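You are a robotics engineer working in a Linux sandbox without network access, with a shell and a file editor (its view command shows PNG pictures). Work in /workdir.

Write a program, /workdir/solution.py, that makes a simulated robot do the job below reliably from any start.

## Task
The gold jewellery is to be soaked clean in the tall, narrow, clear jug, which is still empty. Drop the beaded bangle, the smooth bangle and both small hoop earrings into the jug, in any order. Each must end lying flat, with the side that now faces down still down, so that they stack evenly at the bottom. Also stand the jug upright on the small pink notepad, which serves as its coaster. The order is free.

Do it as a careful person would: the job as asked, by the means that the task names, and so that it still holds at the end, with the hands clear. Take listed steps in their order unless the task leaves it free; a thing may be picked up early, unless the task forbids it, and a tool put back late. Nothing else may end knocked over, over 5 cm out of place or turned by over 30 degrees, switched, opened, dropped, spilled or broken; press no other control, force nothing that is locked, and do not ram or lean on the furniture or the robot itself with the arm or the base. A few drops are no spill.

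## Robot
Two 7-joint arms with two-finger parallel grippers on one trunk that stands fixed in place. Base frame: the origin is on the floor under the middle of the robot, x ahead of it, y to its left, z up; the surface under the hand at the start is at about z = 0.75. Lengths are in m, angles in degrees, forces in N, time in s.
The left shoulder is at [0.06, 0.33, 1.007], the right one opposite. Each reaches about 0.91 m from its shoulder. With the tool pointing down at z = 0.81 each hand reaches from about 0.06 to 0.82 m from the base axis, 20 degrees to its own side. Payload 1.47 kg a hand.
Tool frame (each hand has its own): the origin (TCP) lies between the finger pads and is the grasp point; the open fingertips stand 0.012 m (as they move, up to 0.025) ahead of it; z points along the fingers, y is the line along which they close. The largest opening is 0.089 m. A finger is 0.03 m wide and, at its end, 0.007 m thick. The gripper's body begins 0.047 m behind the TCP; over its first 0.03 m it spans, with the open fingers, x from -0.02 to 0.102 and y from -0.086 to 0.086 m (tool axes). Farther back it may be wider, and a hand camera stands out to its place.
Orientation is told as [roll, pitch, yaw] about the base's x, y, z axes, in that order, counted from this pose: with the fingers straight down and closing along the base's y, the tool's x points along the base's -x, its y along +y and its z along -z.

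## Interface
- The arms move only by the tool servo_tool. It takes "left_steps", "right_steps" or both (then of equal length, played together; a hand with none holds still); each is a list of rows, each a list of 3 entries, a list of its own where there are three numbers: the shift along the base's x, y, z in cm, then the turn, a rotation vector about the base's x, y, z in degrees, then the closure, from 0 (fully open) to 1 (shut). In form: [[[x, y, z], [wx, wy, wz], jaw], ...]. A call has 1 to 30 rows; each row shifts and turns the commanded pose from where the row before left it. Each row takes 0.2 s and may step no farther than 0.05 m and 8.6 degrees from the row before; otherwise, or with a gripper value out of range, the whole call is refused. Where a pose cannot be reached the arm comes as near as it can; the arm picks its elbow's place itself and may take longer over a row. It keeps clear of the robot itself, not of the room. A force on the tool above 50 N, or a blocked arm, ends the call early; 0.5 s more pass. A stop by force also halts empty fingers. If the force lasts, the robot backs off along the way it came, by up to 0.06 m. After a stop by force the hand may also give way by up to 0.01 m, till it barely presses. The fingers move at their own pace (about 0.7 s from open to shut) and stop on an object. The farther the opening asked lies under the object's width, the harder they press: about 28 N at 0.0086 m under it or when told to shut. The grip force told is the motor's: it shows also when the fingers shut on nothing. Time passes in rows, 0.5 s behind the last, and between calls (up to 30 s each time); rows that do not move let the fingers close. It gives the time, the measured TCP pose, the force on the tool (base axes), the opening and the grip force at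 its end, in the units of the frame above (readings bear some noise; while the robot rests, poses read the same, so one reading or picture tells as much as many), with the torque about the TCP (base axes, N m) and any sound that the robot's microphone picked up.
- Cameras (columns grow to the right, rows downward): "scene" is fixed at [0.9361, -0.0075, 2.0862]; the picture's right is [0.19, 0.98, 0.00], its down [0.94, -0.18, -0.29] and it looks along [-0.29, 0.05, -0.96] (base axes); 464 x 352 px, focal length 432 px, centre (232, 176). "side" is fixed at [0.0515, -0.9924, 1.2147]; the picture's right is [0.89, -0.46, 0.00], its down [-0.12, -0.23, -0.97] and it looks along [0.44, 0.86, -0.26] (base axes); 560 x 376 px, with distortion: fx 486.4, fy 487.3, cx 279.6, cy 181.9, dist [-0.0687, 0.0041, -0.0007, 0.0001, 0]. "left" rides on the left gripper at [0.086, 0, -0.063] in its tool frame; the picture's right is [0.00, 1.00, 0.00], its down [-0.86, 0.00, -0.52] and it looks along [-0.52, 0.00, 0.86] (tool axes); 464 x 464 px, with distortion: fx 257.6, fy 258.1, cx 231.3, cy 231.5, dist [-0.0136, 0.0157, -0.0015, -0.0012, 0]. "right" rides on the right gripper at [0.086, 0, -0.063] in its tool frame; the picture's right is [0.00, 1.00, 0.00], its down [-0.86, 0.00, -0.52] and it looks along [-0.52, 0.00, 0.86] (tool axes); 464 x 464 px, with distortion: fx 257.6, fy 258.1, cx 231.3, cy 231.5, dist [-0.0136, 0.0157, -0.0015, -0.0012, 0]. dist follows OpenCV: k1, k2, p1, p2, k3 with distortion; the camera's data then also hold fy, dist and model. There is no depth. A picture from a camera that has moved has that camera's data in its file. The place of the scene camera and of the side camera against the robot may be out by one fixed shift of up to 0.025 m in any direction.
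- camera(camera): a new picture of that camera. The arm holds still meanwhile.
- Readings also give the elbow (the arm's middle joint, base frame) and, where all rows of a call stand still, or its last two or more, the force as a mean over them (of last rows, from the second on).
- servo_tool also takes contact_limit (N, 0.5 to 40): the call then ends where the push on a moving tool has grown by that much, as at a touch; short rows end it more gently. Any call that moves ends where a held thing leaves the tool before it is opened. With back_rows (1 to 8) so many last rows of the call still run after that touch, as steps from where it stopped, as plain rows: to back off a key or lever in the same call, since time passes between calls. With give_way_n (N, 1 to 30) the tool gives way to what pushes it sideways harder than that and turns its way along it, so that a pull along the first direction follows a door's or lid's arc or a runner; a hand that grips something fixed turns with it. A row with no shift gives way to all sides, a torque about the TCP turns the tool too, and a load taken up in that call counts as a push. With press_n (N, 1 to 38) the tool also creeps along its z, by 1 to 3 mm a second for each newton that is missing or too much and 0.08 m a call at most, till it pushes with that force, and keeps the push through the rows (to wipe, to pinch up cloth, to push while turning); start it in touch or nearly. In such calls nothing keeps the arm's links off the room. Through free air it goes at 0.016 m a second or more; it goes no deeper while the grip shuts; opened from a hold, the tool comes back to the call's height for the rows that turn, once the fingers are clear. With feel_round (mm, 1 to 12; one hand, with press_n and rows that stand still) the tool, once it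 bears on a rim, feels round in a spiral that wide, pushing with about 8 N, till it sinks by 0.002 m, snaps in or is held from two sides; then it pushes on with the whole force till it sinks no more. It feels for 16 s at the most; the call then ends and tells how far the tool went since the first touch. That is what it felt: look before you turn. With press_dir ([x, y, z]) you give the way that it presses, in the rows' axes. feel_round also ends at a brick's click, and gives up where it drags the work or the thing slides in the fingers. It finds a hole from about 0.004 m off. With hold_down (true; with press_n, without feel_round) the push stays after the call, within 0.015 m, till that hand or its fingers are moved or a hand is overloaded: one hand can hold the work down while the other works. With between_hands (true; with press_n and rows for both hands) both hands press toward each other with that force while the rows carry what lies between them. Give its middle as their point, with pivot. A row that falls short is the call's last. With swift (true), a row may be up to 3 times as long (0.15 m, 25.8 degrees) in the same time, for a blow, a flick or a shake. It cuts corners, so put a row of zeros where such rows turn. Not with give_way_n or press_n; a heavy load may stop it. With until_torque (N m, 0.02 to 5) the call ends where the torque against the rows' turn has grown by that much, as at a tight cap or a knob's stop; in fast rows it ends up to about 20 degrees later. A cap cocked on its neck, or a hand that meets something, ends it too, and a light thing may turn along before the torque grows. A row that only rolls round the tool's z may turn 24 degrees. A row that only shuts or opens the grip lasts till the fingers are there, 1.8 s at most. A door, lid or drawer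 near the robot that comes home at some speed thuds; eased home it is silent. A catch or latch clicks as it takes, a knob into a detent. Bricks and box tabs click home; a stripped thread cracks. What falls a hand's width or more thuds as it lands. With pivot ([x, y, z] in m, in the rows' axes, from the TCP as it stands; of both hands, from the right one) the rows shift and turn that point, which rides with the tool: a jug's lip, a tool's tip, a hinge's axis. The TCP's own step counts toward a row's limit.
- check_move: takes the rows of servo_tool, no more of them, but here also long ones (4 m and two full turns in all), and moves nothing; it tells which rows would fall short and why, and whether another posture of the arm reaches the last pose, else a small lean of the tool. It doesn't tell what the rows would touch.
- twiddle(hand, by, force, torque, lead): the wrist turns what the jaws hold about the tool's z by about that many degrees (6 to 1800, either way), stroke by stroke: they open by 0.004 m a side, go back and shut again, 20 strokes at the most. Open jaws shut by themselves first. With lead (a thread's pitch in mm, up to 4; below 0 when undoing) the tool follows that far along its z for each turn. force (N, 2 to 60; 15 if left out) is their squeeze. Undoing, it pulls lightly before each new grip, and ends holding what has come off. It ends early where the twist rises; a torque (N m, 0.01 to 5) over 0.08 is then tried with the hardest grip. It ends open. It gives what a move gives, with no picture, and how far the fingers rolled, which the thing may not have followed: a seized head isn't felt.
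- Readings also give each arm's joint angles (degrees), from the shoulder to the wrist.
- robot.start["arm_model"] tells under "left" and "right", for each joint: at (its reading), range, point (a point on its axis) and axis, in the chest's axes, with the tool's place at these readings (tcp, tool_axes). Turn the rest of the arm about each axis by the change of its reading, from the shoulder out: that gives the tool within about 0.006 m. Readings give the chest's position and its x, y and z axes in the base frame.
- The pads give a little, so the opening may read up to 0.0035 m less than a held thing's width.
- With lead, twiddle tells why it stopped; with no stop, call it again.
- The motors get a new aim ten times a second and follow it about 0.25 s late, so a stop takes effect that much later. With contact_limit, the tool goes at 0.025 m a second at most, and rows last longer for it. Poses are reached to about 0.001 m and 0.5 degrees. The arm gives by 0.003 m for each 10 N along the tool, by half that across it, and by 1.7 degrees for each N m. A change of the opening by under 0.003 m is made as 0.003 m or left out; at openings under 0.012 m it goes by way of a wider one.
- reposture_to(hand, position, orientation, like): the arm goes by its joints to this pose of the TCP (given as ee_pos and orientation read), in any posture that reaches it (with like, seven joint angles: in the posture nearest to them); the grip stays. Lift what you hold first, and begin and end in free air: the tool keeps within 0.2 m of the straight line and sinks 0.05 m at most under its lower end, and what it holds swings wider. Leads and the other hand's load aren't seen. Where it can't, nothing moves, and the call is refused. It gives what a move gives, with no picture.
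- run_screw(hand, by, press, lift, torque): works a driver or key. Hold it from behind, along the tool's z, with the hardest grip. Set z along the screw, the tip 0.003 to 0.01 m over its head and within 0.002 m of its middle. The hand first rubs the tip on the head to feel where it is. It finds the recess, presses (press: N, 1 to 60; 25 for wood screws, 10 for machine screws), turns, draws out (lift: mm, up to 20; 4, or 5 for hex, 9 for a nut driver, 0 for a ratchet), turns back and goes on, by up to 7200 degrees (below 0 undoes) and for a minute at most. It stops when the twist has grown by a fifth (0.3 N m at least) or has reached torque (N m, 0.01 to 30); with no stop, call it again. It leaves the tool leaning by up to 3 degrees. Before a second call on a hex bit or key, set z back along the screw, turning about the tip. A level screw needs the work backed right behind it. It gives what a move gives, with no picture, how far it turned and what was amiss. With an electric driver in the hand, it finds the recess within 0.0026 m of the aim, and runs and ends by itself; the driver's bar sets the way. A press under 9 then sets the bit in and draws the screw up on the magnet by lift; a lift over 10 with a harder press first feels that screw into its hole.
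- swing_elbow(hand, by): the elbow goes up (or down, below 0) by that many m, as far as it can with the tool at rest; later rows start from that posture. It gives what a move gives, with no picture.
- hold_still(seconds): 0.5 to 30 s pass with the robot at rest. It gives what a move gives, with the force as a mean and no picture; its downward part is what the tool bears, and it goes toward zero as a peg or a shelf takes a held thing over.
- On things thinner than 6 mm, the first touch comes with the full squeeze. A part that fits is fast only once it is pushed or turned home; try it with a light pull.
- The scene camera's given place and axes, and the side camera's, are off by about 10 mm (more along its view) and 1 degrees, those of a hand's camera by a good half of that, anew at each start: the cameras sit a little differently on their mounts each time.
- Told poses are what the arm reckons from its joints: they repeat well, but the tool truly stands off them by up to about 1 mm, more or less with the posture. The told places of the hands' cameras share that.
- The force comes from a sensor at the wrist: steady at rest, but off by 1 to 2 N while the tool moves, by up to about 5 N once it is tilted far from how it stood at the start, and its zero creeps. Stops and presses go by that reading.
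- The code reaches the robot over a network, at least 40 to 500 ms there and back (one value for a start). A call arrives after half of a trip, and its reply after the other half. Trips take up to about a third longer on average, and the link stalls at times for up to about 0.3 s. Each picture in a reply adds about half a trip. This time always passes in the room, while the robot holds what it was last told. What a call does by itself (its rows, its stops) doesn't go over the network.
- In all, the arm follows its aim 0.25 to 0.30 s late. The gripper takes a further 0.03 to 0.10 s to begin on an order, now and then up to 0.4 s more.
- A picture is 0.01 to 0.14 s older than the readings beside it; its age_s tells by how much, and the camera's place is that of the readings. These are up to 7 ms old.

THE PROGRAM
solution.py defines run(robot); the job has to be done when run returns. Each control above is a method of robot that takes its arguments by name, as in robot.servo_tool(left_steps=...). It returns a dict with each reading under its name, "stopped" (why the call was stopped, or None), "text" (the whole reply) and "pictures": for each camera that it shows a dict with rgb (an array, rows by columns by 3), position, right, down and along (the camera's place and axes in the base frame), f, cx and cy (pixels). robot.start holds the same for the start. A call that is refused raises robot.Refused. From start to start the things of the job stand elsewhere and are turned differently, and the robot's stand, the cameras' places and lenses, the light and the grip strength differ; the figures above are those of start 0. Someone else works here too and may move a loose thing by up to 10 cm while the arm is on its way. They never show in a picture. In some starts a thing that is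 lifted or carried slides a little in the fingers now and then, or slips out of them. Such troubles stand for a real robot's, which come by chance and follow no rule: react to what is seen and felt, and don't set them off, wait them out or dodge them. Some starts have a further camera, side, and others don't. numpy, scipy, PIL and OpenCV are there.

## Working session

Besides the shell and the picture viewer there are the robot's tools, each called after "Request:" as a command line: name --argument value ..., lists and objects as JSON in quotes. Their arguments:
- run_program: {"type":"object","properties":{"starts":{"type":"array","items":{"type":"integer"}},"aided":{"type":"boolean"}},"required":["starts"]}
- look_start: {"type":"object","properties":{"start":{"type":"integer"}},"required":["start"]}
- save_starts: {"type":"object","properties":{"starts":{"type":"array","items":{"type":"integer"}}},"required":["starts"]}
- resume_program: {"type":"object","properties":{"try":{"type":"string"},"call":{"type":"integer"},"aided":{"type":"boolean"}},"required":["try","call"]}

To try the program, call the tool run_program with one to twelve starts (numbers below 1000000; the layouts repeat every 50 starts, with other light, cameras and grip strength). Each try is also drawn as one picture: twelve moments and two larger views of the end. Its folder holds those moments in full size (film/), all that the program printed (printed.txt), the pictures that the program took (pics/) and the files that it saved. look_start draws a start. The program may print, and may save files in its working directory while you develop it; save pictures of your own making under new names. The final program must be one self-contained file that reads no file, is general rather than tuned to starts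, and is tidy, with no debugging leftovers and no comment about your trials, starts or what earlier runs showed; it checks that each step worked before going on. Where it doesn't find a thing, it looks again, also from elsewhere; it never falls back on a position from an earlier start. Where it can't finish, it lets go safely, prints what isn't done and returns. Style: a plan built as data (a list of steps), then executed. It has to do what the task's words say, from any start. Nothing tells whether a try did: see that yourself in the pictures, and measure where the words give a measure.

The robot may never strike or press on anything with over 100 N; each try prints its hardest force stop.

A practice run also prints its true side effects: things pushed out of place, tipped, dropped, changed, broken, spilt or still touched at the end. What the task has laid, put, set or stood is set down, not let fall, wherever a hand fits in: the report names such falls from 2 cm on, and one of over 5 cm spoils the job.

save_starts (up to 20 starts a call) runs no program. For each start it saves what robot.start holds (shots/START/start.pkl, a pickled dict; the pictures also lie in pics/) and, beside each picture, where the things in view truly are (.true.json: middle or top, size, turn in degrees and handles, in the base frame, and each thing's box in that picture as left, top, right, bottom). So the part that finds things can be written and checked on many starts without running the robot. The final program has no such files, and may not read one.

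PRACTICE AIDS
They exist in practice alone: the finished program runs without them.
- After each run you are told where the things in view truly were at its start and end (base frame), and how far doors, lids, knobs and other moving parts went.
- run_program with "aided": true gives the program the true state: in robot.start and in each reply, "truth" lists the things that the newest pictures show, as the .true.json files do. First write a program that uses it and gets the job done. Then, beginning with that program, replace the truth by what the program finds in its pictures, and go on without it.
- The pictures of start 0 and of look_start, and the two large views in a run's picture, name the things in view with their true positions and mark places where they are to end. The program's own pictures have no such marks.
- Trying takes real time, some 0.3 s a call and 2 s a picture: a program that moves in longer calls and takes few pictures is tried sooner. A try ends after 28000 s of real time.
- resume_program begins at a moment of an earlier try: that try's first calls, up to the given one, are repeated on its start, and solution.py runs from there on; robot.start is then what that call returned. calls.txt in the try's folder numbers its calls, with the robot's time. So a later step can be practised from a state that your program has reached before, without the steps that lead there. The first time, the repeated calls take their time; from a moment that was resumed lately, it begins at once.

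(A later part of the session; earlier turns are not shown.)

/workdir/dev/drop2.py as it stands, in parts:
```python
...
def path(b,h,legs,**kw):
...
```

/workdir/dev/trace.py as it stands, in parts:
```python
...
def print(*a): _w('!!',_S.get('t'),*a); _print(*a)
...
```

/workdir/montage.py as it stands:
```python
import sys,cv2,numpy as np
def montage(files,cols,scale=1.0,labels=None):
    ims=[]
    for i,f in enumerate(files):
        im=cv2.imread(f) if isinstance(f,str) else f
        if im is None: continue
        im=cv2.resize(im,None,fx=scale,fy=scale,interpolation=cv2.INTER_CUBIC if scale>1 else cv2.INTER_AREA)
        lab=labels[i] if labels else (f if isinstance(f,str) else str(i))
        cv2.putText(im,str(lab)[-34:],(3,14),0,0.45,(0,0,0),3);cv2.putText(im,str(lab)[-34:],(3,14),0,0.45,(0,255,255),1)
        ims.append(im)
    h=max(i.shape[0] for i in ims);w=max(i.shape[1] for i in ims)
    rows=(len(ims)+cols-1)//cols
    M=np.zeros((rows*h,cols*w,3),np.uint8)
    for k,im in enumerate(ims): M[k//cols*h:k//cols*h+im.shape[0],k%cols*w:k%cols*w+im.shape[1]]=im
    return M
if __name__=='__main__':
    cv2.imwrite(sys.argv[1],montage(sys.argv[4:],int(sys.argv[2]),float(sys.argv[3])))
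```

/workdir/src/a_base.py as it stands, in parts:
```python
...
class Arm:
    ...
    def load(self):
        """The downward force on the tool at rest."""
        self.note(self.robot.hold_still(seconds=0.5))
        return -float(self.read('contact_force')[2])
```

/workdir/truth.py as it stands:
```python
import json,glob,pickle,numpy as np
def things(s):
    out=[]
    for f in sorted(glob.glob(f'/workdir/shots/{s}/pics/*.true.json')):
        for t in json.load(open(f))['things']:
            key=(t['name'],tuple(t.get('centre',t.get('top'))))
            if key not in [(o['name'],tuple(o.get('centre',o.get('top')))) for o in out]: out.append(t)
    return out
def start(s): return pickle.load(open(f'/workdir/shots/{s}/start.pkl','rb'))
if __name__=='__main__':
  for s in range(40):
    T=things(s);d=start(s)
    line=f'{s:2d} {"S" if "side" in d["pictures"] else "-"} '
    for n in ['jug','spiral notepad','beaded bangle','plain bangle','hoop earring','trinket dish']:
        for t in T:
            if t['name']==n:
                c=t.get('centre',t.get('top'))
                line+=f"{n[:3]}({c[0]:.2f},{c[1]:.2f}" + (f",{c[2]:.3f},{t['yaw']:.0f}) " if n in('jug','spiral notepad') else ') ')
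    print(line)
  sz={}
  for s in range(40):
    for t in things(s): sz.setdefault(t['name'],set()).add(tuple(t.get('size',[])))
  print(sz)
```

```bash
cd /workdir; for s in 18 31; do echo "== $s"; grep -v "held t\|  jug" runs/031_start$s/trace.txt | cut -c1-150 | head -32; done; echo == 22;  grep -v "held t" runs/031_start22/trace.txt | cut -c1-170 | head -52
```

```text
== 18
survey t 22.3 views 3 ['b3(0,0)', 's3(-0,0)', 'h3(1,0)', 'h3(-1,0)'] jug [ 0.697 -0.162] -92 pad [ 0.835 -0.003]
rim right t 53.3 [ 0.65 -0.16  0.98] [ 0.53 -0.04  0.98] 4
pick hoop earring [0.727 0.251] left side 150 lean -10 cost 0.329 t 56.0
  sight ba 1,-0 seen 1,-1 -4 tilt 0 ho q0.90 post 0.015
  sight ba 1,0 seen 1,0 -12 tilt 0 ho q0.93 post 0.020
!! 75.0 drop the first hoop earring into the jug: the hand met something above the hoop earring
dropped False t 82.5 
survey t 99.6 views 3 ['b3(0,0)', 's3(-0,0)', 'h2(1,0)', 'h2(-1,0)'] jug [ 0.554 -0.058] -131 pad [ 0.835 -0.005]
pick hoop earring [0.728 0.25 ] left side -15 lean 10 cost 0.338 t 99.6
  sight ba 1,0 seen 1,1 -4 tilt 0 ho q0.92 post 0.005
!! 112.8 drop the first hoop earring into the jug: the hoop earring is no longer where it was
dropped False t 117.4 
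survey t 132.9 views 3 ['b3(-0,1)', 's3(0,0)', 'h2(1,1)', 'h3(-1,0)'] jug [ 0.554 -0.057] -131 pad [ 0.835 -0.005]
pick hoop earring [0.728 0.251] left side -45 lean 10 cost 0.335 t 132.9
  sight ba 1,0 seen 1,0 -3 tilt 0 ho q0.92 post 0.008
  sight ba 1,1 seen 1,1 -8 tilt 0 ho q0.94 post 0.077
!! 152.4 drop the first hoop earring into the jug: the hand met something above the hoop earring
dropped False t 158.3 
survey t 174.0 views 3 ['b3(-0,0)', 's3(-0,0)', 'h2(1,0)', 'h3(-1,0)'] jug [ 0.554 -0.057] -131 pad [ 0.835 -0.007]
pick hoop earring [0.728 0.25 ] left side -165 lean -10 cost 0.337 t 174.0
  sight ba 1,0 seen 1,-0 -3 tilt 0 ho q0.93 post 0.003
  sight ba 1,0 seen 1,0 -6 tilt 0 ho q0.93 post 0.042
   stop 201.5 left stopped in row 1 (left hand): the force on the tool passed its limit a [0.7327 0.2514 0.7803]
!! 201.5 drop the first hoop earring into the jug: the fingers missed the hoop earring
dropped False t 208.3 
survey t 225.2 views 3 ['b3(-0,0)', 's3(0,-0)', 'h3(1,0)', 'h2(-0,-0)'] jug [ 0.554 -0.058] -131 pad [ 0.835 -0.005]
pick hoop earring [0.73  0.234] left side -165 lean -10 cost 0.283 t 225.2
  sight ba 1,0 seen 1,0 -5 tilt 0 ho q0.93 post 0.006
  sight ba 1,0 seen 1,0 -4 tilt 0 ho q0.92 post 0.097
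!! 254.1 drop the first hoop earring into the jug: the fingers missed the hoop earring
dropped False t 260.4 
!! 260.4 Not done: drop the first hoop earring into the jug.
== 31
survey t 19.6 views 3 ['b3(-2,-2)', 's3(-2,-2)', 'h3(-2,-0)', 'h3(-3,-1)'] jug [0.438 0.066] 94 pad [ 0.627 -0.055]
rim right t 54.7 [0.39 0.06 0.98] [0.5  0.03 0.98] 9
pick hoop earring [0.856 0.138] left side -0 lean 36 cost 0.300 t 57.8
  sight ba -2,-0 seen -2,-0 -4 tilt 0 ho q0.88 post 0.004
  sight ba -2,-0 seen -2,0 0 tilt 0 ho q0.92 post 0.071
!! 80.6 drop the first hoop earring into the jug: the fingers missed the hoop earring
dropped False t 84.7 
survey t 101.1 views 3 ['b2(-2,-1)', 's3(-2,-1)', 'h3(-2,-0)', 'h3(-3,-1)'] jug [0.468 0.048] -117 pad [ 0.625 -0.055]
!! 101.1 drop the first hoop earring into the jug: the hoop earring cannot be reached
dropped False t 107.3 
survey t 123.5 views 3 ['b2(-2,-1)', 's3(-2,-1)', 'h3(-2,-0)', 'h3(-3,-1)'] jug [0.468 0.048] -117 pad [ 0.623 -0.057]
!! 123.5 drop the first hoop earring into the jug: the hoop earring cannot be reached
dropped False t 129.8 
survey t 145.9 views 3 ['b2(-2,-1)', 's3(-2,-1)', 'h3(-2,-0)', 'h3(-3,-1)'] jug [0.468 0.048] -117 pad [ 0.625 -0.053]
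!! 145.9 drop the first hoop earring into the jug: the hoop earring cannot be reached
dropped False t 152.5 
survey t 170.1 views 3 ['b2(-2,-1)', 's3(-2,-1)', 'h3(-2,-1)', 'h3(-3,-1)'] jug [0.468 0.048] -117 pad [ 0.625 -0.053]
!! 170.1 drop the first hoop earring into the jug: the hoop earring cannot be reached
dropped False t 177.1 
!! 177.1 Not done: drop the first hoop earring into the jug.
!! 177.1 drop the second hoop earring into the jug: the hoop earring cannot be reached
dropped False t 182.1 
survey t 199.1 views 3 ['b2(-2,-1)', 's3(-2,-1)', 'h3(-2,-1)', 'h3(-3,-1)'] jug [0.468 0.048] -117 pad [ 0.623 -0.057]
!! 199.1 drop the second hoop earring into the jug: the hoop earring cannot be reached
dropped False t 208.2 
survey t 226.4 views 3 ['b2(-2,-1)', 's3(-2,-1)', 'h3(-2,-0)', 'h3(-3,-1)'] jug [0.468 0.048] -117 pad [ 0.623 -0.057]
!! 226.4 drop the second hoop earring into the jug: the hoop earring cannot be reached
dropped False t 236.1 
survey t 254.0 views 3 ['b2(-2,-1)', 's3(-2,-1)', 'h3(-2,-0)', 'h3(-3,-1)'] jug [0.468 0.048] -117 pad [ 0.623 -0.057]
!! 254.0 drop the second hoop earring into the jug: the hoop earring cannot be reached
dropped False t 263.2 
survey t 281.1 views 3 ['b2(-2,-1)', 's3(-2,-1)', 'h3(-2,-0)', 'h3(-3,-1)'] jug [0.468 0.048] -117 pad [ 0.623 -0.057]
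== 22
survey t 20.4 views 3 ['b3(-0,1)', 's3(-2,1)', 'h3(2,-1)', 'h3(-2,1)'] jug [0.605 0.052] -140 pad [ 0.837 -0.21 ]
  jug right err -0,0 0 q0.96 gold 0
rim right t 52.2 [0.62 0.01 0.98] [ 0.57 -0.03  0.98] 2
  jug right err -0,-1 0 q1.00 gold 0
pick hoop earring [0.761 0.021] left side -45 lean 28 cost 0.226 t 56.9
  sight ba -0,-0 seen -2,-0 -4 tilt 0 ho q0.90 post 0.009
  sight ba -0,-0 seen -0,0 -3 tilt 0 ho q0.93 post 0.099
!! 78.6 drop the first hoop earring into the jug: the fingers missed the hoop earring
  jug left err -0,1 0 q1.00 gold 0
dropped False t 83.6 h(-50,10,267)t3
survey t 138.7 views 8 ['b5(-1,0)', 's6(-1,0)', 'h5(-2,0)'] jug [0.546 0.003] -125 pad [ 0.835 -0.205]
pick hoop earring [0.505 0.304] left side -45 lean 0 cost 0.005 t 138.7
  sight ba -2,2 seen -1,-0 -3 tilt 0 ho q0.85 post 0.028
  sight ba -2,2 seen -1,2 -7 tilt 0 ho q0.93 post 0.094
  grip 35.7/25.6 40.5/0.0 35.7/1.2 40.5/0.0 35.7/1.7 z 0.7747 Fz 0.7
  jug left err -1,1 0 q1.00 gold 397
dropped True t 184.0 h(-25,0,2)t0
!! 184.0 drop the second hoop earring into the jug: no hoop earring was found on the table
  jug left err -1,1 0 q1.00 gold 393
dropped False t 187.4 h(-25,0,2)t0
survey t 205.6 views 3 ['b3(-1,-0)', 's3(-1,-0)', 'h3(-1,-1)', 'h3(-1,-1)'] jug [0.546 0.003] -124 pad [ 0.835 -0.203]
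pick hoop earring [0.457 0.321] left side -105 lean 0 cost 0.027 t 205.6
  sight ba -1,-0 seen -1,0 -1 tilt 0 ho q0.83 post 0.035
  sight ba -1,-0 seen -0,1 -3 tilt 0 ho q0.93 post 0.109
  grip 35.4/25.6 40.1/0.1 35.4/11.3 40.8/0.7 35.4/8.4 z 0.7749 Fz 0.9
  jug left err -1,1 0 q0.97 gold 861
dropped True t 252.7 h(34,3,2)t0 h(-25,0,2)t0
pick smooth bangle [0.4   0.278] left side 0 lean 0 cost 0.092 t 252.7
  sight ba -1,0 seen -1,1  tilt 0 sm q1.00 
  sight ba -1,1 seen -1,1  tilt 0 sm q1.00 
  grip 63.6/26.1 68.3/0.0 63.2/9.1 68.7/0.1 63.2/0.9 68.3/0.1 63.2/9.8 68.7/0.1 63.2/0.4 68.0/0.0 63.2/0.0 68.3/0.0 63.2/2.6 z 0.7706 Fz -0.4
  jug left err -1,1 0 q0.97 gold 2455
dropped True t 306.6 h(34,3,2)t0 h(-25,0,2)t0 p(2,0,7)t0
pick beaded bangle [0.617 0.243] left side -135 lean 0 cost 0.046 t 306.6
  sight ba -1,0 seen -0,1  tilt 0 be q1.00 
  sight ba -0,1 seen 1,2  tilt 0 be q0.99 
  grip 76.2/25.8 80.9/0.0 76.2/0.7 81.3/0.0 76.2/1.2 80.9/0.1 76.2/8.5 z 0.7675 Fz 2.4
  jug left err -1,1 0 q0.97 gold 3343
dropped True t 351.9 h(34,3,2)t0 h(-25,0,2)t0 p(2,0,7)t0 b(-1,-1,16)t0
  jug right err -1,1 0 q0.97 gold 3652
handle w 0.0136 off 1,-1,0 [ 34.   3.  -2. 136.  78.  16. -96.]
  jug right err -4,0 -1 q0.81 gold 3076
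stands False t 400.2 jug-pad -122,58 tilt 0 h(32,-10,2)t0 h(-9,18,2)t0 p(17,6,7)t0 b(14,6,16)t1
survey t 425.8 views 4 ['b2(2,-4)', 'h2(1,-3)'] jug [ 0.797 -0.203] -150 pad [ 0.917 -0.26 ]
  jug right err -0,0 0 q0.85 gold 3697
handle w 0.0136 off -1,-1,1 [  1.  28.   7. 106.  51.  16. -70.]
!! 481.6 stand the jug on the notepad: the jug was not seen clearly from above
survey t 540.7 views 8 ['b4(-2,7)', 'h1(6,-5)'] jug None None pad None
!! 540.7 stand the jug on the notepad: the jug or the notepad was not found
!! 540.7 stand the jug on the notepad: the jug was not found
survey t 604.0 views 8 ['b4(-2,6)', 'h1(8,-6)'] jug None None pad None
!! 604.0 stand the jug on the notepad: the jug or the notepad was not found
```

```bash
cd /workdir; ls runs/031_start31 runs/031_start31/pics | head -30; sed -n 28,48p runs/031_start31/calls.txt | cut -c1-260
```

```text
runs/031_start31:
calls.txt
film
film.png
looks.pkl
pics
printed.txt
solution.py
trace.txt

runs/031_start31/pics:
000_left.json
000_left.png
000_right.json
000_right.png
000_scene.json
000_scene.png
000_side.json
000_side.png
004_left.json
004_left.png
007_left.json
007_left.png
010_left.json
010_left.png
014_right.json
014_right.png
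034_right.json
034_right.png
041_left.json
28 65.0 s reposture_to
29 67.1 s servo_tool
30 67.3 s camera
31 69.5 s servo_tool
32 73.8 s servo_tool
33 74.0 s camera
34 75.3 s servo_tool
35 78.4 s servo_tool
36 79.3 s servo_tool
37 80.6 s servo_tool
38 82.1 s servo_tool
39 84.7 s reposture_to
40 84.9 s camera
41 86.4 s servo_tool
42 88.5 s reposture_to
43 88.7 s camera
44 93.9 s reposture_to
45 94.2 s camera
46 101.1 s reposture_to
47 101.3 s camera
48 107.3 s reposture_to
```

```bash
cd /workdir; ls runs/031_start31/pics/*.png | sed -n 8,14p; ls runs/031_start22/pics/*.png | sed -n 8,14p;  ls runs/031_start18/pics/*.png | sed -n 8,14p; python3 montage.py /tmp/m.png 3 1 $(ls runs/031_start31/pics/*.png | sed -n 11p) $(ls runs/031_start22/pics/*.png | sed -n 11p) $(ls runs/031_start18/pics/*.png | sed -n 10,11p) $(ls runs/031_start18/pics/*.png | sed -n 16,17p)
```

```text
runs/031_start31/pics/014_right.png
runs/031_start31/pics/034_right.png
runs/031_start31/pics/041_left.png
runs/031_start31/pics/045_left.png
runs/031_start31/pics/054_left.png
runs/031_start31/pics/057_left.png
runs/031_start31/pics/060_left.png
runs/031_start22/pics/014_right.png
runs/031_start22/pics/034_right.png
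runs/031_start22/pics/041_left.png
runs/031_start22/pics/045_left.png
runs/031_start22/pics/054_left.png
runs/031_start22/pics/057_left.png
runs/031_start22/pics/060_left.png
runs/031_start18/pics/016_right.png
runs/031_start18/pics/035_right.png
runs/031_start18/pics/042_left.png
runs/031_start18/pics/046_left.png
runs/031_start18/pics/052_left.png
runs/031_start18/pics/056_left.png
runs/031_start18/pics/059_left.png
```

View /tmp/m.png

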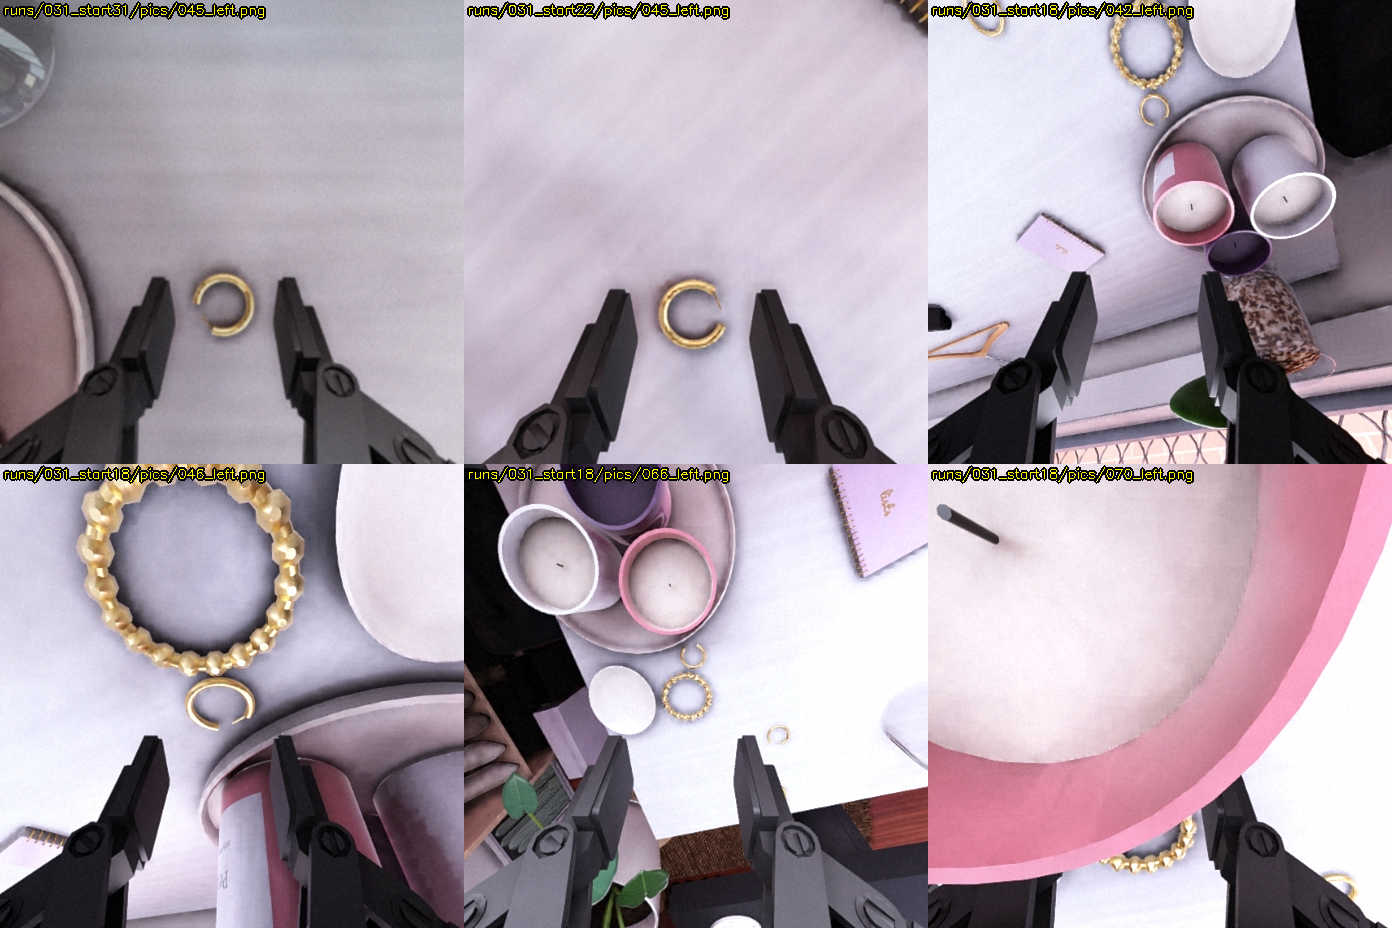

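```bash
cd /workdir; python3 - <<'E'
import numpy as np
from truth import things
L=np.array([.06,.33]);R=np.array([.06,-.33])
rad={'hoop earring':.018,'plain bangle':.034,'beaded bangle':.0385}
for s in range(40):
    T=things(s); P=[t for t in T if t['name'] in rad]
    dish=[t for t in T if t['name']=='trinket dish']; d=np.array(dish[0]['centre'][:2]) if dish else None
    out=[]
    for p in P:
        c=np.array(p['centre'][:2]); dl,dr=np.linalg.norm(c-L),np.linalg.norm(c-R)
        gap=min(np.linalg.norm(c-np.array(q['centre'][:2]))-rad[p['name']]-rad[q['name']] for q in P if q is not p)
        tray=np.linalg.norm(c-d-[.182,-.077])-.125-rad[p['name']]; dg=np.linalg.norm(c-d)-.045-rad[p['name']]
        f=[]
        if dl>.645: f.append(f'L{dl:.3f} R{dr:.3f}')
        if gap<.02: f.append(f'gap{gap*1000:.0f}')
        if tray<.04: f.append(f'tray{tray*1000:.0f}')
        if dg<.02: f.append(f'dish{dg*1000:.0f}')
        if f: out.append(p['name'][0]+' '+' '.join(f))
    j=[t for t in T if t['name']=='water jug'][0]; jc=np.array(j['centre'][:2])-.024*np.array([np.cos(np.radians(j['yaw'])),np.sin(np.radians(j['yaw']))])
    pad=[t for t in T if t['name']=='spiral notepad']; pc=np.array(pad[0]['centre'][:2]) if pad else np.zeros(2)
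    print(s,len(P),'jug-edge %.2f'%(jc[0]-d[0]+.31),jc.round(2),'pad',pc.round(2),'R%.2f'%np.linalg.norm(pc-R),'pad-vase %.2f'%np.linalg.norm(pc-d-[.304,-.117]),'|',' ; '.join(out))
E
```

```text
0 4 jug-edge 0.32 [ 0.65 -0.12] pad [ 0.91 -0.13] R0.88 pad-vase 0.38 | 
1 4 jug-edge 0.19 [0.37 0.09] pad [0.78 0.11] R0.84 pad-vase 0.19 | b tray40 dish9
2 4 jug-edge 0.10 [ 0.38 -0.09] pad [0.79 0.01] R0.81 pad-vase 0.26 | 
3 4 jug-edge 0.22 [ 0.6  -0.18] pad [ 0.89 -0.15] R0.85 pad-vase 0.41 | 
4 4 jug-edge 0.33 [0.66 0.05] pad [ 0.9  -0.12] R0.86 pad-vase 0.38 | h tray10
5 4 jug-edge 0.35 [0.63 0.04] pad [ 0.64 -0.16] R0.61 pad-vase 0.48 | h tray10
6 4 jug-edge 0.14 [0.42 0.  ] pad [0.6  0.06] R0.67 pad-vase 0.35 | b tray40 dish9
7 4 jug-edge 0.08 [ 0.26 -0.01] pad [ 0.78 -0.04] R0.78 pad-vase 0.34 | 
8 4 jug-edge 0.30 [ 0.68 -0.12] pad [ 0.89 -0.14] R0.85 pad-vase 0.40 | Traceback (most recent call last):
  File "<stdin>", line 12, in <module>
TypeError: unsupported operand type(s) for -: 'float' and 'NoneType'
```

```bash
cd /workdir; python3 - <<'E'
import numpy as np
from truth import things
L=np.array([.06,.33]);R=np.array([.06,-.33])
rad={'hoop earring':.018,'plain bangle':.034,'beaded bangle':.0385}
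for s in range(8,40):
    T=things(s); P=[t for t in T if t['name'] in rad]
    dish=[t for t in T if t['name']=='trinket dish']; d=np.array(dish[0]['centre'][:2]) if dish else np.array([.643,.39])
    out=[]
    for p in P:
        c=np.array(p['centre'][:2]); dl,dr=np.linalg.norm(c-L),np.linalg.norm(c-R)
        gap=min(np.linalg.norm(c-np.array(q['centre'][:2]))-rad[p['name']]-rad[q['name']] for q in P if q is not p)
        tray=np.linalg.norm(c-d-[.182,-.077])-.125-rad[p['name']]; dg=np.linalg.norm(c-d)-.045-rad[p['name']]
        f=[]
        if dl>.645: f.append(f'L{dl:.3f} R{dr:.3f}')
        if gap<.02: f.append(f'gap{gap*1000:.0f}')
        if tray<.04: f.append(f'tray{tray*1000:.0f}')
        if dg<.02: f.append(f'dish{dg*1000:.0f}')
        if f: out.append(p['name'][0]+' '+' '.join(f))
    j=[t for t in T if t['name']=='water jug'][0]; jc=np.array(j['centre'][:2])-.024*np.array([np.cos(np.radians(j['yaw'])),np.sin(np.radians(j['yaw']))])
    pad=[t for t in T if t['name']=='spiral notepad']; pc=np.array(pad[0]['centre'][:2]) if pad else np.zeros(2)
    print(s,len(P),'' if dish else '?','je %.2f'%(jc[0]-d[0]+.31),'R%.2f'%np.linalg.norm(pc-R),'pv %.2f'%np.linalg.norm(pc-d-[.304,-.117]),'|',' ; '.join(out))
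E
```

```text
8 4  je 0.30 R0.85 pv 0.40 | 
9 4 ? je 0.16 R0.80 pv 0.34 | b gap4 tray40 dish-15 ; h gap4 tray6
10 4  je 0.22 R0.59 pv 0.50 | b tray40 dish9
11 4  je 0.28 R0.91 pv 0.18 | 
12 4  je 0.34 R0.87 pv 0.30 | 
13 4  je 0.30 R0.86 pv 0.30 | 
14 4  je 0.26 R0.84 pv 0.24 | 
15 4  je 0.27 R0.89 pv 0.28 | 
16 4  je 0.20 R0.71 pv 0.44 | h L0.661 R0.770
17 4  je 0.11 R0.89 pv 0.21 | b tray40 dish9
18 4  je 0.31 R0.84 pv 0.30 | b gap4 tray40 dish9 ; h L0.672 R0.884 gap4 tray10
19 4  je 0.24 R0.79 pv 0.32 | 
20 4  je 0.16 R0.79 pv 0.34 | 
21 4  je 0.28 R0.80 pv 0.29 | h tray34
22 4  je 0.27 R0.78 pv 0.46 | h L0.764 R0.783
23 4  je 0.26 R0.81 pv 0.43 | b tray40 dish9
24 4 ? je 0.27 R0.81 pv 0.42 | b dish10 ; h L0.647 R0.824 tray33
25 4  je 0.26 R0.88 pv 0.27 | 
26 4  je 0.18 R0.82 pv 0.19 | b tray40 dish9
27 4  je 0.20 R0.80 pv 0.29 | 
28 4  je 0.17 R0.87 pv 0.24 | h L0.647 R0.822
29 4  je 0.17 R0.80 pv 0.38 | b tray40 dish9
30 4  je 0.26 R0.76 pv 0.28 | h tray27
31 4  je 0.11 R0.63 pv 0.48 | h L0.821 R0.925
32 4  je 0.15 R0.81 pv 0.31 | 
33 4  je 0.27 R0.83 pv 0.25 | h tray35
34 4  je 0.21 R0.85 pv 0.16 | 
35 4  je 0.18 R0.87 pv 0.22 | 
36 4  je 0.14 R0.72 pv 0.48 | h L0.672 R0.884 tray10
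37 4  je 0.10 R0.63 pv 0.47 | h tray10
38 4  je 0.26 R0.75 pv 0.41 | h tray10
39 4 ? je 0.20 R0.83 pv 0.43 | 
```

```bash
cd /workdir; cat > dev/lk.py <<'E'
import sys,pickle,glob,numpy as np
np.set_printoptions(precision=3,suppress=True,linewidth=200)
def looks(run):
    L=pickle.load(open(f'runs/{run}/looks.pkl','rb')); fs=[f for f in sorted(glob.glob(f'runs/{run}/pics/*.png')) if '/000_' not in f]
    for l,f in zip(L,fs): l['file']=f
    return L
if __name__=='__main__':
    for l in looks(sys.argv[1]):
        if float(sys.argv[2])<=l['time']<=float(sys.argv[3]):
            print(l['time'],l.get('file','')[-13:],l['pos'],l['w'],*[f"{n[:5]}{np.array(t['centre'])} y{t['yaw']} t{t['tilt']}" for n in sys.argv[4:] for t in l['truth'].get(n,[])])
E
python3 dev/lk.py 031_start22 352 402 'water jug' 'spiral notepad'; grep -n "handle\|stands\|!!" runs/031_start34/trace.txt | cut -c1-150 | sed -n 7,16p;  python3 dev/lk.py 031_start34 560 660 'water jug' 'spiral notepad' | tail -12; tail -12 runs/031_start11/trace.txt | cut -c1-150
```

```text
359.7 227_right.png [ 0.794 -0.209  1.062] 0.0401 water[ 0.533 -0.018  0.855] y-124.0 t0 spira[ 0.834 -0.202  0.754] y-179.0 t0
363.0 229_right.png [ 0.502 -0.02   1.052] 0.0401 water[ 0.533 -0.018  0.855] y-124.0 t0 spira[ 0.834 -0.202  0.754] y-179.0 t0
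384.8 240_right.png [ 0.772 -0.245  0.922] 0.016 water[ 0.805 -0.216  0.868] y-146.0 t13 spira[ 0.92  -0.261  0.754] y-176.0 t0
396.4 248_right.png [ 0.785 -0.21   1.052] 0.0595 water[ 0.777 -0.215  0.855] y-149.0 t0 spira[ 0.92  -0.261  0.754] y-176.0 t0
400.2 251_right.png [ 0.687 -0.209  1.051] 0.0595 water[ 0.777 -0.215  0.855] y-149.0 t0 spira[ 0.92  -0.261  0.754] y-176.0 t0
63:!! 350.5 drop the smooth bangle into the jug: the smooth bangle slipped
76:!! 417.8 drop the smooth bangle into the jug: the jug has moved
80:!! 428.2 drop the beaded bangle into the jug: the smooth bangle is no longer where it was
94:handle w 0.0134 off 1,-1,0 [ 25.  -0.  -2. 140.  79.  16. -99.]
96:stands False t 532.7 jug-pad -87,-69 tilt 0 h(-20,9,2)t0 p(16,-7,5)t175 b(10,12,12)t11
102:handle w 0.0131 off -0,-1,1 [ 26.  24.   9. 111.  54.  12. -71.]
103:!! 639.9 stand the jug on the notepad: the jug was not seen clearly from above
105:!! 719.6 stand the jug on the notepad: the jug or the notepad was not found
106:!! 740.5 stand the jug on the notepad: the jug was not seen clearly from above
108:!! 827.0 stand the jug on the notepad: the jug or the notepad was not found
588.9 /387_left.png [0.601 0.108 1.051] 0.04 water[0.636 0.075 0.855] y-126.0 t0 spira[0.812 0.193 0.754] y150.0 t0
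596.9 391_right.png [0.725 0.119 1.057] 0.0595 water[0.636 0.075 0.855] y-126.0 t0 spira[0.812 0.193 0.754] y150.0 t0
599.5 393_right.png [0.606 0.069 1.052] 0.0595 water[0.636 0.075 0.855] y-126.0 t0 spira[0.812 0.193 0.754] y150.0 t0
619.7 404_right.png [0.748 0.147 0.914] 0.0131 water[0.791 0.178 0.874] y-145.0 t2 spira[0.812 0.193 0.754] y150.0 t0
630.8 411_right.png [0.725 0.141 1.044] 0.0595 water[0.795 0.177 0.864] y-143.0 t0 spira[0.812 0.193 0.754] y150.0 t0
632.7 414_right.png [0.687 0.156 1.047] 0.0595 water[0.795 0.177 0.864] y-143.0 t0 spira[0.812 0.193 0.754] y150.0 t0
636.1 417_right.png [0.759 0.095 1.047] 0.0595 water[0.795 0.177 0.864] y-143.0 t0 spira[0.812 0.193 0.754] y150.0 t0
639.9 421_right.png [0.717 0.184 1.044] 0.0595 water[0.795 0.177 0.864] y-143.0 t0 spira[0.812 0.193 0.754] y150.0 t0
645.8 /425_left.png [0.48  0.05  1.301] 0.04 water[0.795 0.177 0.864] y-143.0 t0 spira[0.812 0.193 0.754] y150.0 t0
650.6 /427_left.png [0.518 0.088 1.12 ] 0.04 water[0.795 0.177 0.864] y-143.0 t0 spira[0.812 0.193 0.754] y150.0 t0
656.9 /429_left.png [0.508 0.23  1.12 ] 0.04 water[0.795 0.177 0.864] y-143.0 t0 spira[0.812 0.193 0.754] y150.0 t0
  held t 381.7 tilt 0.2 off -0,3,-0 err -2,-2,-1 true tilt 0 from jug 4,-1,8
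  jug left err -1,-1 0 q0.99 gold 2886
dropped True t 386.9 h(-16,17,2)t0 p(3,-2,5)t4 b(6,-1,14)t5
  jug right err -1,-1 -1 q0.99 gold 2945
handle w 0.0108 off -0,0,-1 [ 22. -20.  -6. 160.  48.  19. -74.]
!! 444.5 stand the jug on the notepad: the jug was not seen clearly from above
survey t 512.0 views 8 ['b6(13,-3)', 'h7(-1,-3)', 'h0(23,17)'] jug None None pad None
!! 512.0 stand the jug on the notepad: the jug or the notepad was not found
!! 512.0 stand the jug on the notepad: the jug was not found
survey t 588.5 views 8 ['h8(-0,-3)', 'b5(12,-2)', 'h2(10,-3)'] jug [0.872 0.089] None pad None
!! 588.5 stand the jug on the notepad: the jug or the notepad was not found
  jug right err -2,-1 -2 q0.90 gold 2092
```

```bash
cd /workdir; python3 montage.py /tmp/m.png 3 1 runs/031_start22/pics/240_right.png runs/031_start34/pics/404_right.png runs/031_start34/pics/411_right.png runs/031_start34/pics/417_right.png $(python3 -c "
import sys; sys.path.insert(0,'dev')
from lk import looks
L=[l for l in looks('031_start11') if 420<l['time']<446]; print(L[0]['file'],L[1]['file'])")
```

```text
(no output)
```

View /tmp/m.png

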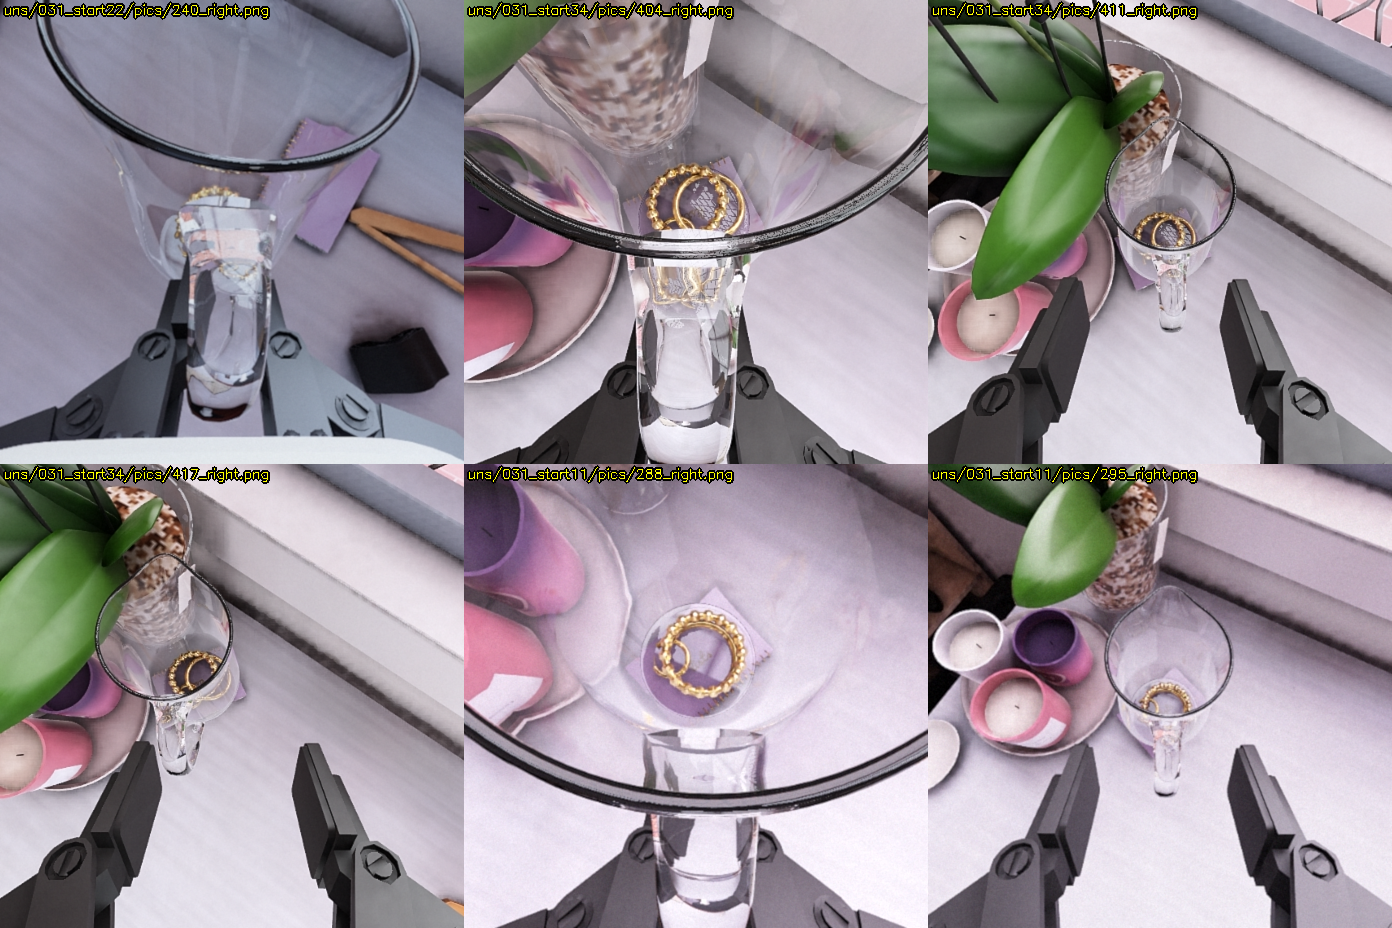

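```bash
cd /workdir; sed -n 58,93p runs/031_start34/trace.txt | cut -c1-140; echo; for s in 3 4 11 12 18 22 25 31; do grep -A12 "pick smooth\|pick beaded" runs/031_start$s/trace.txt | grep "grip\|dropped T" | cut -c1-130; done
```

```text
!! 311.7 Not done: drop the second hoop earring into the jug.
pick smooth bangle [0.253 0.365] left side -15 lean -20 cost 0.295 t 311.7
  sight ba -1,0 seen -1,0  tilt 0 sm q1.00 
  sight ba -1,0 seen -1,0  tilt 0 sm q1.00 
  grip 63.7/27.3 68.5/0.0 62.4/0.1 68.5/0.0 62.4/0.1 68.5/0.0 62.4/0.0 68.5/0.2 62.4/0.0 68.5/0.0 62.4/0.0 68.5/0.1 61.4/0.0 z 0.7775 Fz 0.4
!! 350.5 drop the smooth bangle into the jug: the smooth bangle slipped
  jug left err 0,0 0 q1.00 gold 414
dropped False t 355.6 h(-26,-6,2)t0
survey t 371.2 views 3 ['b3(-0,0)', 's2(-0,-0)', 'h1(-1,-0)', 'h1(0,-7)'] jug [ 0.57  -0.075] -131 pad [0.762 0.143]
pick smooth bangle [0.259 0.391] left side -0 lean -10 cost 0.276 t 371.2
  sight ba -0,0 seen -0,0  tilt 0 sm q1.00 
  sight ba -0,0 seen -1,1  tilt 0 sm q1.00 
  grip 67.8/27.6 73.0/0.0 67.5/1.8 z 0.7719 Fz 0.0
  held t 396.9 tilt -0.9 off -1,0,0 err -1,0,-0 true tilt 0 from jug -311,467,-191
  held t 401.8 tilt -0.4 off 0,-0,-0 err -0,0,0 true tilt 0 from jug 0,1,39
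  held t 403.5 tilt -0.3 off 1,-0,-0 err -0,0,0 true tilt 0 from jug -1,-0,6
  held t 405.0 tilt -0.4 off 0,-0,-0 err -1,-0,1 true tilt 0 from jug 5,4,5
  held t 406.6 tilt -0.2 off 1,-0,-0 err -1,-0,0 true tilt 0 from jug 16,5,5
!! 417.8 drop the smooth bangle into the jug: the jug has moved
  jug left err -0,0 0 q1.00 gold 1831
dropped True t 422.0 h(-26,-6,2)t0 p(12,-5,5)t176
pick smooth bangle [0.259 0.391] left side -0 lean -10 cost 0.277 t 422.0
!! 428.2 drop the beaded bangle into the jug: the smooth bangle is no longer where it was
  jug left err -0,-0 0 q1.00 gold 1836
dropped False t 431.9 h(-26,-6,2)t0 p(12,-5,5)t176
survey t 448.2 views 3 ['b3(-1,0)', 's2(-0,-2)', 'h1(-1,0)', 'h1(-1,-7)'] jug [ 0.57  -0.075] -130 pad [0.762 0.145]
pick beaded bangle [0.412 0.246] left side -15 lean 0 cost 0.000 t 448.2
  sight ba -1,0 seen -1,0  tilt 0 be q1.00 
  sight ba -1,0 seen -1,1  tilt 0 be q0.85 
  grip 76.8/27.1 82.6/0.1 76.8/0.5 81.6/0.1 76.8/1.8 z 0.767 Fz 0.6
  held t 478.0 tilt -1.0 off 0,0,0 err -1,0,0 true tilt 0 from jug -157,322,-189
  held t 482.3 tilt -1.0 off 0,0,-0 err -1,0,-0 true tilt 0 from jug 1,-0,43
  held t 484.3 tilt -0.9 off 0,0,0 err -1,1,-0 true tilt 0 from jug 1,-0,7
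  jug left err -0,-0 0 q1.00 gold 3916
dropped True t 489.3 h(-26,-6,2)t0 p(12,-5,5)t176 b(-1,12,12)t11
  jug right err -0,-0 -1 q1.00 gold 3804

  grip 63.1/28.1 68.4/0.1 63.1/1.4 68.0/0.1 63.1/27.1 68.4/0.0 63.1/1.8 z 0.7702 Fz 2.8
dropped True t 164.9 h(-29,-4,2)t0 h(33,8,2)t0 p(0,-0,7)t0
  grip 76.8/27.9 82.5/0.0 76.8/1.1 81.7/0.0 76.8/1.9 z 0.767 Fz 0.6
dropped True t 202.4 h(-29,-4,2)t0 h(33,8,2)t0 p(0,-0,7)t0 b(0,1,16)t0
  grip 63.7/27.7 68.3/0.1 63.4/0.0 68.3/0.1 63.4/1.8 z 0.7707 Fz -0.4
dropped True t 328.5 h(8,20,2)t0 p(9,1,5)t5
  grip 75.6/28.0 79.9/0.0 75.6/0.5 80.5/0.1 75.6/2.0 z 0.7672 Fz 1.4
dropped True t 366.9 h(8,20,2)t0 p(10,1,5)t4 b(-13,-6,11)t10
  grip 66.2/24.7 71.6/0.0 66.2/1.9 z 0.7692 Fz 1.9
dropped True t 347.3 h(-16,17,2)t0 p(3,-2,5)t4
  grip 76.3/24.7 80.6/0.1 76.3/1.6 z 0.7667 Fz 1.6
dropped True t 386.9 h(-16,17,2)t0 p(3,-2,5)t4 b(6,-1,14)t5
  grip 67.3/28.0 72.2/0.2 67.3/2.2 z 0.7689 Fz 1.2
dropped True t 164.2 h(20,19,2)t0 h(-16,-19,2)t0 p(1,0,7)t0
  grip 74.7/27.0 79.5/0.1 74.7/3.0 z 0.7672 Fz 1.1
  grip 72.5/27.9 78.1/0.3 72.2/0.8 77.3/0.1 72.2/1.4 78.1/0.0 72.2/0.7 78.1/0.1 72.2/0.8 77.7/0.0 72.2/1.6 z 0.7678 Fz 0.3
dropped True t 250.5 h(20,19,2)t0 h(-16,-19,2)t0 p(1,0,7)t0 b(0,0,16)t0
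  grip 67.6/27.6 72.4/0.0 67.6/3.1 z 0.7692 Fz 2.4
dropped True t 568.3 p(1,-0,3)t0
  grip 74.4/27.8 79.2/0.1 74.4/1.0 79.2/0.1 74.4/2.4 z 0.7674 Fz 2.3
dropped True t 682.1 p(5,2,3)t0 b(-9,-0,10)t8
  grip 63.6/26.1 68.3/0.0 63.2/9.1 68.7/0.1 63.2/0.9 68.3/0.1 63.2/9.8 68.7/0.1 63.2/0.4 68.0/0.0 63.2/0.0 68.3/0.0 63.2/2.6 z 0.7
dropped True t 306.6 h(34,3,2)t0 h(-25,0,2)t0 p(2,0,7)t0
  grip 76.2/25.8 80.9/0.0 76.2/0.7 81.3/0.0 76.2/1.2 80.9/0.1 76.2/8.5 z 0.7675 Fz 2.4
dropped True t 351.9 h(34,3,2)t0 h(-25,0,2)t0 p(2,0,7)t0 b(-1,-1,16)t0
  grip 63.2/20.9 68.5/0.1 63.2/1.1 68.0/0.1 63.2/1.8 z 0.7704 Fz 0.9
dropped True t 346.5 h(-27,3,2)t0 p(1,-0,5)t5
  grip 76.5/20.9 81.9/0.1 76.5/0.0 81.3/0.0 76.5/1.4 81.9/0.0 76.5/1.7 z 0.7667 Fz 1.2
dropped True t 387.2 h(-27,3,2)t0 p(1,-0,5)t5 b(5,4,13)t5
  grip 63.2/27.6 68.4/0.0 63.2/1.8 z 0.7706 Fz -0.5
dropped True t 341.3 p(2,-2,3)t0
  grip 72.0/27.8 76.9/0.4 72.0/5.8 z 0.7684 Fz 3.7
dropped True t 395.6 p(15,11,3)t0 b(-12,-3,10)t7
```

```bash
cd /workdir; ls -d runs/02[0-6]_* | sed 's/_start.*//' | uniq -c; for r in 022 023 024 025 026; do echo $r; cat runs/${r}_start*/printed.txt | tail -4 | cut -c1-220; done; grep -n "LOOK\|POSES" runs/027_start7/solution.py | head -5 | cut -c1-400
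```

```text
      2 runs/020
      2 runs/021
      2 runs/022
      8 runs/023
      5 runs/024
     12 runs/025
      4 runs/026
022
h@(-4,-1)t4F26 -> h(3,-1,2)t0 p(1,-2,14)t0 b(2,0,5)t0
   STOPPED stopped (left hand): the held thing left the tool; the commanded pose is now the measured one
slip hoop earring
lost
023
b@(0,1)t0F0 -> b(0,1,5)t0
p@(-1,-1)t0F3 -> p(-1,-1,14)t0 b(0,1,5)t0
h@(-4,0)t0F28 -> h(6,2,2)t0 p(1,0,14)t0 b(0,1,5)t0
h@(4,0)t0F26 -> h(-7,-4,5)t11 h(7,2,2)t0 p(0,0,14)t0 b(-1,0,5)t0
024
hL90 [-0.1 N3 F1]2.3t0 [-0.1 N3 F5]2.0t3 [0.1 N3 F4]2.3t0 [0.1 N2 F4]2.2t0
hF0 [0.2 N4 F28]1.9t0 [0.1 N4 F27]LOST [0.2 N3 F28]1.7t0 [0.2 N2 F28]LOST
hL0 [0.2 N3 F3]1.7t0 [0.1 N4 F2]2.5t0 [0.2 N2 F3]1.7t0 [0.2 N2 F5]2.1t0
bL0 [-0.1 N8 F0]4.8t0 [0.2 N8 F1]5.6t0 [0.1 N10 F0]5.3t0 [0.2 N7 F1]5.6t0
025
   STOPPED 62.9 stopped in row 4 (left hand): the force on the tool changed by as much as w [0.6036, 0.1121, 0.7638] [-0.2, 0.5, 1.1]
44 [0.0 0.6 1.0] @(1,0)t0 -> h(-31,0,2)t0 h(27,-1,2)t0 b(0,0,10)t0
   STOPPED 84.9 stopped in row 4 (left hand): the force on the tool changed by as much as w [0.425, 0.2894, 0.7667] [-0.4, 0.1, 0.6]
19 [0.0 0.6 0.3] @(0,-2)t0 -> h(-31,0,2)t0 h(27,-1,2)t0 p(0,-2,18)t1 b(0,0,10)t0
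026
0.8 71.9:0.0,2.6>0.0,2.6h5  76.3:0.0,3.1>0.0,2.9h6  75.7:0.0,0.4>0.0,0.8h5  73.9:0.0,2.5>0.0,2.8h5
0.9 71.9:0.0,2.6>0.0,2.8h5  76.3:0.0,2.7>0.0,2.8h5  75.7:0.0,0.9>0.0,0.7h5  73.9:0.0,0.8>-0.2,0.0LOST
1.0 71.9:0.0,2.7>0.0,2.2h5  76.3:0.0,2.8>-1.2,0.0LOST  75.7:0.0,2.8>0.0,2.5h5  73.7:0.0,2.3>0.0,2.6h5
1.2 73.7:-0.6,0.9>0.0,1.6LOST  76.3:0.0,26.9>0.0,27.0LOST  75.1:0.0,2.5>0.0,2.6h5  74.8:0.0,2.4>-0.3,2.7h5
```

```bash
cd /workdir; for d in runs/025_start*; do echo "$d: $(grep -v STOPPED $d/printed.txt | grep -- '->' | sed 's/ ->.*//' | tr '\n' ';' | cut -c1-120) => $(grep -- '->' $d/printed.txt | tail -1 | sed 's/.*->//')"; done | sed 's/runs.025_start//' | cut -c1-230; sed -n 1,200p runs/027_start7/solution.py | grep -n -i "eye\|tool_axes\|for " | tail -8 | cut -c1-260
```

```text
127: 54 [0.0 0.6 1.8] @(18,0)t0;116 [0.0 0.6 2.1] @(-20,1)t1;9 [0.0 0.6 2.2] @(0,-1)t0;29 [0.0 0.6 1.0] @(0,0)t0; =>  h(-31,2,2)t0 h(34,-7,2)t0 p(19,-2,5)t4 b(0,-7,12)t5
177: 37 [0.0 0.6 1.6] @(19,1)t0;3 [0.0 0.6 0.8] @(-19,0)t0;25 [0.0 0.6 0.2] @(0,0)t0;39 [0.0 0.6 1.0] @(0,0)t0; =>  h(-21,0,2)t0 h(22,1,2)t0 p(0,0,7)t0 b(0,0,16)t0
227: 92 [0.0 0.6 6.8][0.0 0.3 6.0][0.0 0.0 7.5][0.0 -0.3 1.6] @(19,0)t0;17 [0.0 0.6 1.1] @(-19,0)t0;35 [0.0 0.6 0.0] @(-1,1)t =>  h(-18,8,-6)t180
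277: 150 [0.3 0.9 7.1][0.3 0.6 2.0] @(24,-1)t1;10 [0.0 0.6 1.9] @(-24,0)t0;2 [0.0 0.6 0.0] @(-1,0)t0;1 [0.0 0.6 0.3] @(0,0)t0 =>  h(-33,-1,2)t0 h(30,-3,2)t0 p(0,0,7)t0 b(0,0,16)t0
327: 166 [0.0 0.6 2.2] @(24,0)t0;107 [0.0 0.6 10.4][0.0 0.3 5.3][0.0 0.0 5.7][0.0 -0.3 5.3] @(-24,-1)t0;10 [0.0 0.6 2.2] @(0, =>  h(-28,-2,2)t0 h(29,-1,2)t0 p(0,-1,7)t0 b(0,0,16)t0
377: 136 [0.0 0.6 1.5] @(22,1)t4;12 [9.2 9.8 0.1] @(1,-37)t18;25 [0.0 0.6 2.3] @(0,-1)t0;1 [0.0 0.6 1.4] @(0,0)t0; =>  h(4,-30,2)t0 p(2,5,5)t4 b(1,2,14)t3
427: 92 [0.0 0.6 2.1] @(24,0)t0;136 [0.0 0.6 2.2] @(-24,0)t0;15 [0.0 0.6 2.3] @(0,-1)t0;24 [0.0 0.6 0.6] @(0,0)t0; =>  h(-35,-4,2)t0 h(34,-1,2)t0 p(0,-1,7)t0 b(0,0,16)t0
477: 50 [0.0 0.6 0.8] @(19,1)t0;163 [0.0 0.6 1.2] @(-18,0)t0;33 [0.0 0.6 1.1] @(0,1)t0;16 [0.0 0.6 1.9] @(1,0)t0; =>  h(-22,1,2)t0 h(28,-4,2)t0 p(0,0,18)t0 b(1,2,10)t0
527: 138 [-0.4 0.2 0.7] @(23,1)t0;35 [0.0 0.6 0.3] @(-23,-1)t0;19 [0.0 0.6 2.4] @(1,-1)t0;21 [0.0 0.6 1.5] @(-1,1)t0; =>  h(-28,-2,2)t0 h(25,0,2)t0 p(1,-1,7)t0 b(-1,1,16)t1
577: 177 [-0.6 0.0 6.8][-0.6 -0.3 5.8][-0.6 -0.6 2.9] @(23,0)t0;110 [0.0 0.6 7.2][0.5 0.8 6.1][0.5 0.5 1.1] @(-24,0)t0;36 [0. =>  h(-28,0,2)t0 h(25,0,2)t0 p(-1,0,7)t0 b(0,1,16)t0
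627: 97 [0.0 0.6 1.7] @(23,1)t0;114 [0.0 0.6 6.5][0.0 0.3 0.6] @(-24,0)t0;27 [0.0 0.6 0.4] @(0,0)t0;2 [0.0 0.6 0.4] @(1,0)t0; =>  h(-30,0,2)t0 h(26,3,2)t0 p(1,0,7)t0 b(1,0,16)t0
677: 154 [0.0 0.6 0.1] @(24,1)t0;66 [0.0 0.6 2.4] @(-25,1)t0;44 [0.0 0.6 1.0] @(1,0)t0;19 [0.0 0.6 0.3] @(0,-2)t0; =>  h(-31,0,2)t0 h(27,-1,2)t0 p(0,-2,18)t1 b(0,0,10)t0
125:        """Joint angles for a pose, with the elbow up and tucked in, or None if out of reach."""
130:        for tucked in (False, True):
131:            for _ in range(30):
144:                step = np.degrees(np.linalg.solve(slopes.T @ slopes + 1e-5 * np.eye(7), slopes.T @ error))
155:        return all(self.posture(position, axes) is not None for position in positions)
164:        steps = [[(100 * shift).tolist(), spin.tolist(), closure] for shift, spin in rows]
165:        for first in range(0, len(steps), 30):
173:        for next_position, next_axes in poses:
```

```bash
cd /workdir; grep -n " 15[3-9]\.[0-9] s" runs/031_start17/calls.txt; cp solution.py /tmp/sol_keep.py; cat > solution.py <<'E'
import numpy as np
def show(robot,tag):
    r=robot.camera(camera='left'); t=r['truth']; t=t['things'] if isinstance(t,dict) else t
    print(tag,[(u['name'][0],np.round(u['centre'],4).tolist(),u['yaw'],u['tilt']) for u in t if u['name'] in('plain bangle','hoop earring')])
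def run(robot):
    print({k:robot.start.get(k) for k in('left_ee_pos','left_grip_width','left_finger_force')}, list(robot.start)[:30])
    show(robot,'before')
    r=robot.servo_tool(left_steps=[[[0,0,0],[0,0,0],0]]); print(r['text'][-300:])
    robot.servo_tool(left_steps=[[[0,0,3],[0,0,0],0]])
    show(robot,'after')
E
```

```text
92:92 153.1 s reposture_to
93:93 153.3 s camera
94:94 155.1 s servo_tool
95:95 155.2 s camera
96:96 156.8 s servo_tool
97:97 157.0 s camera
98:98 158.4 s servo_tool
99:99 159.5 s servo_tool
```

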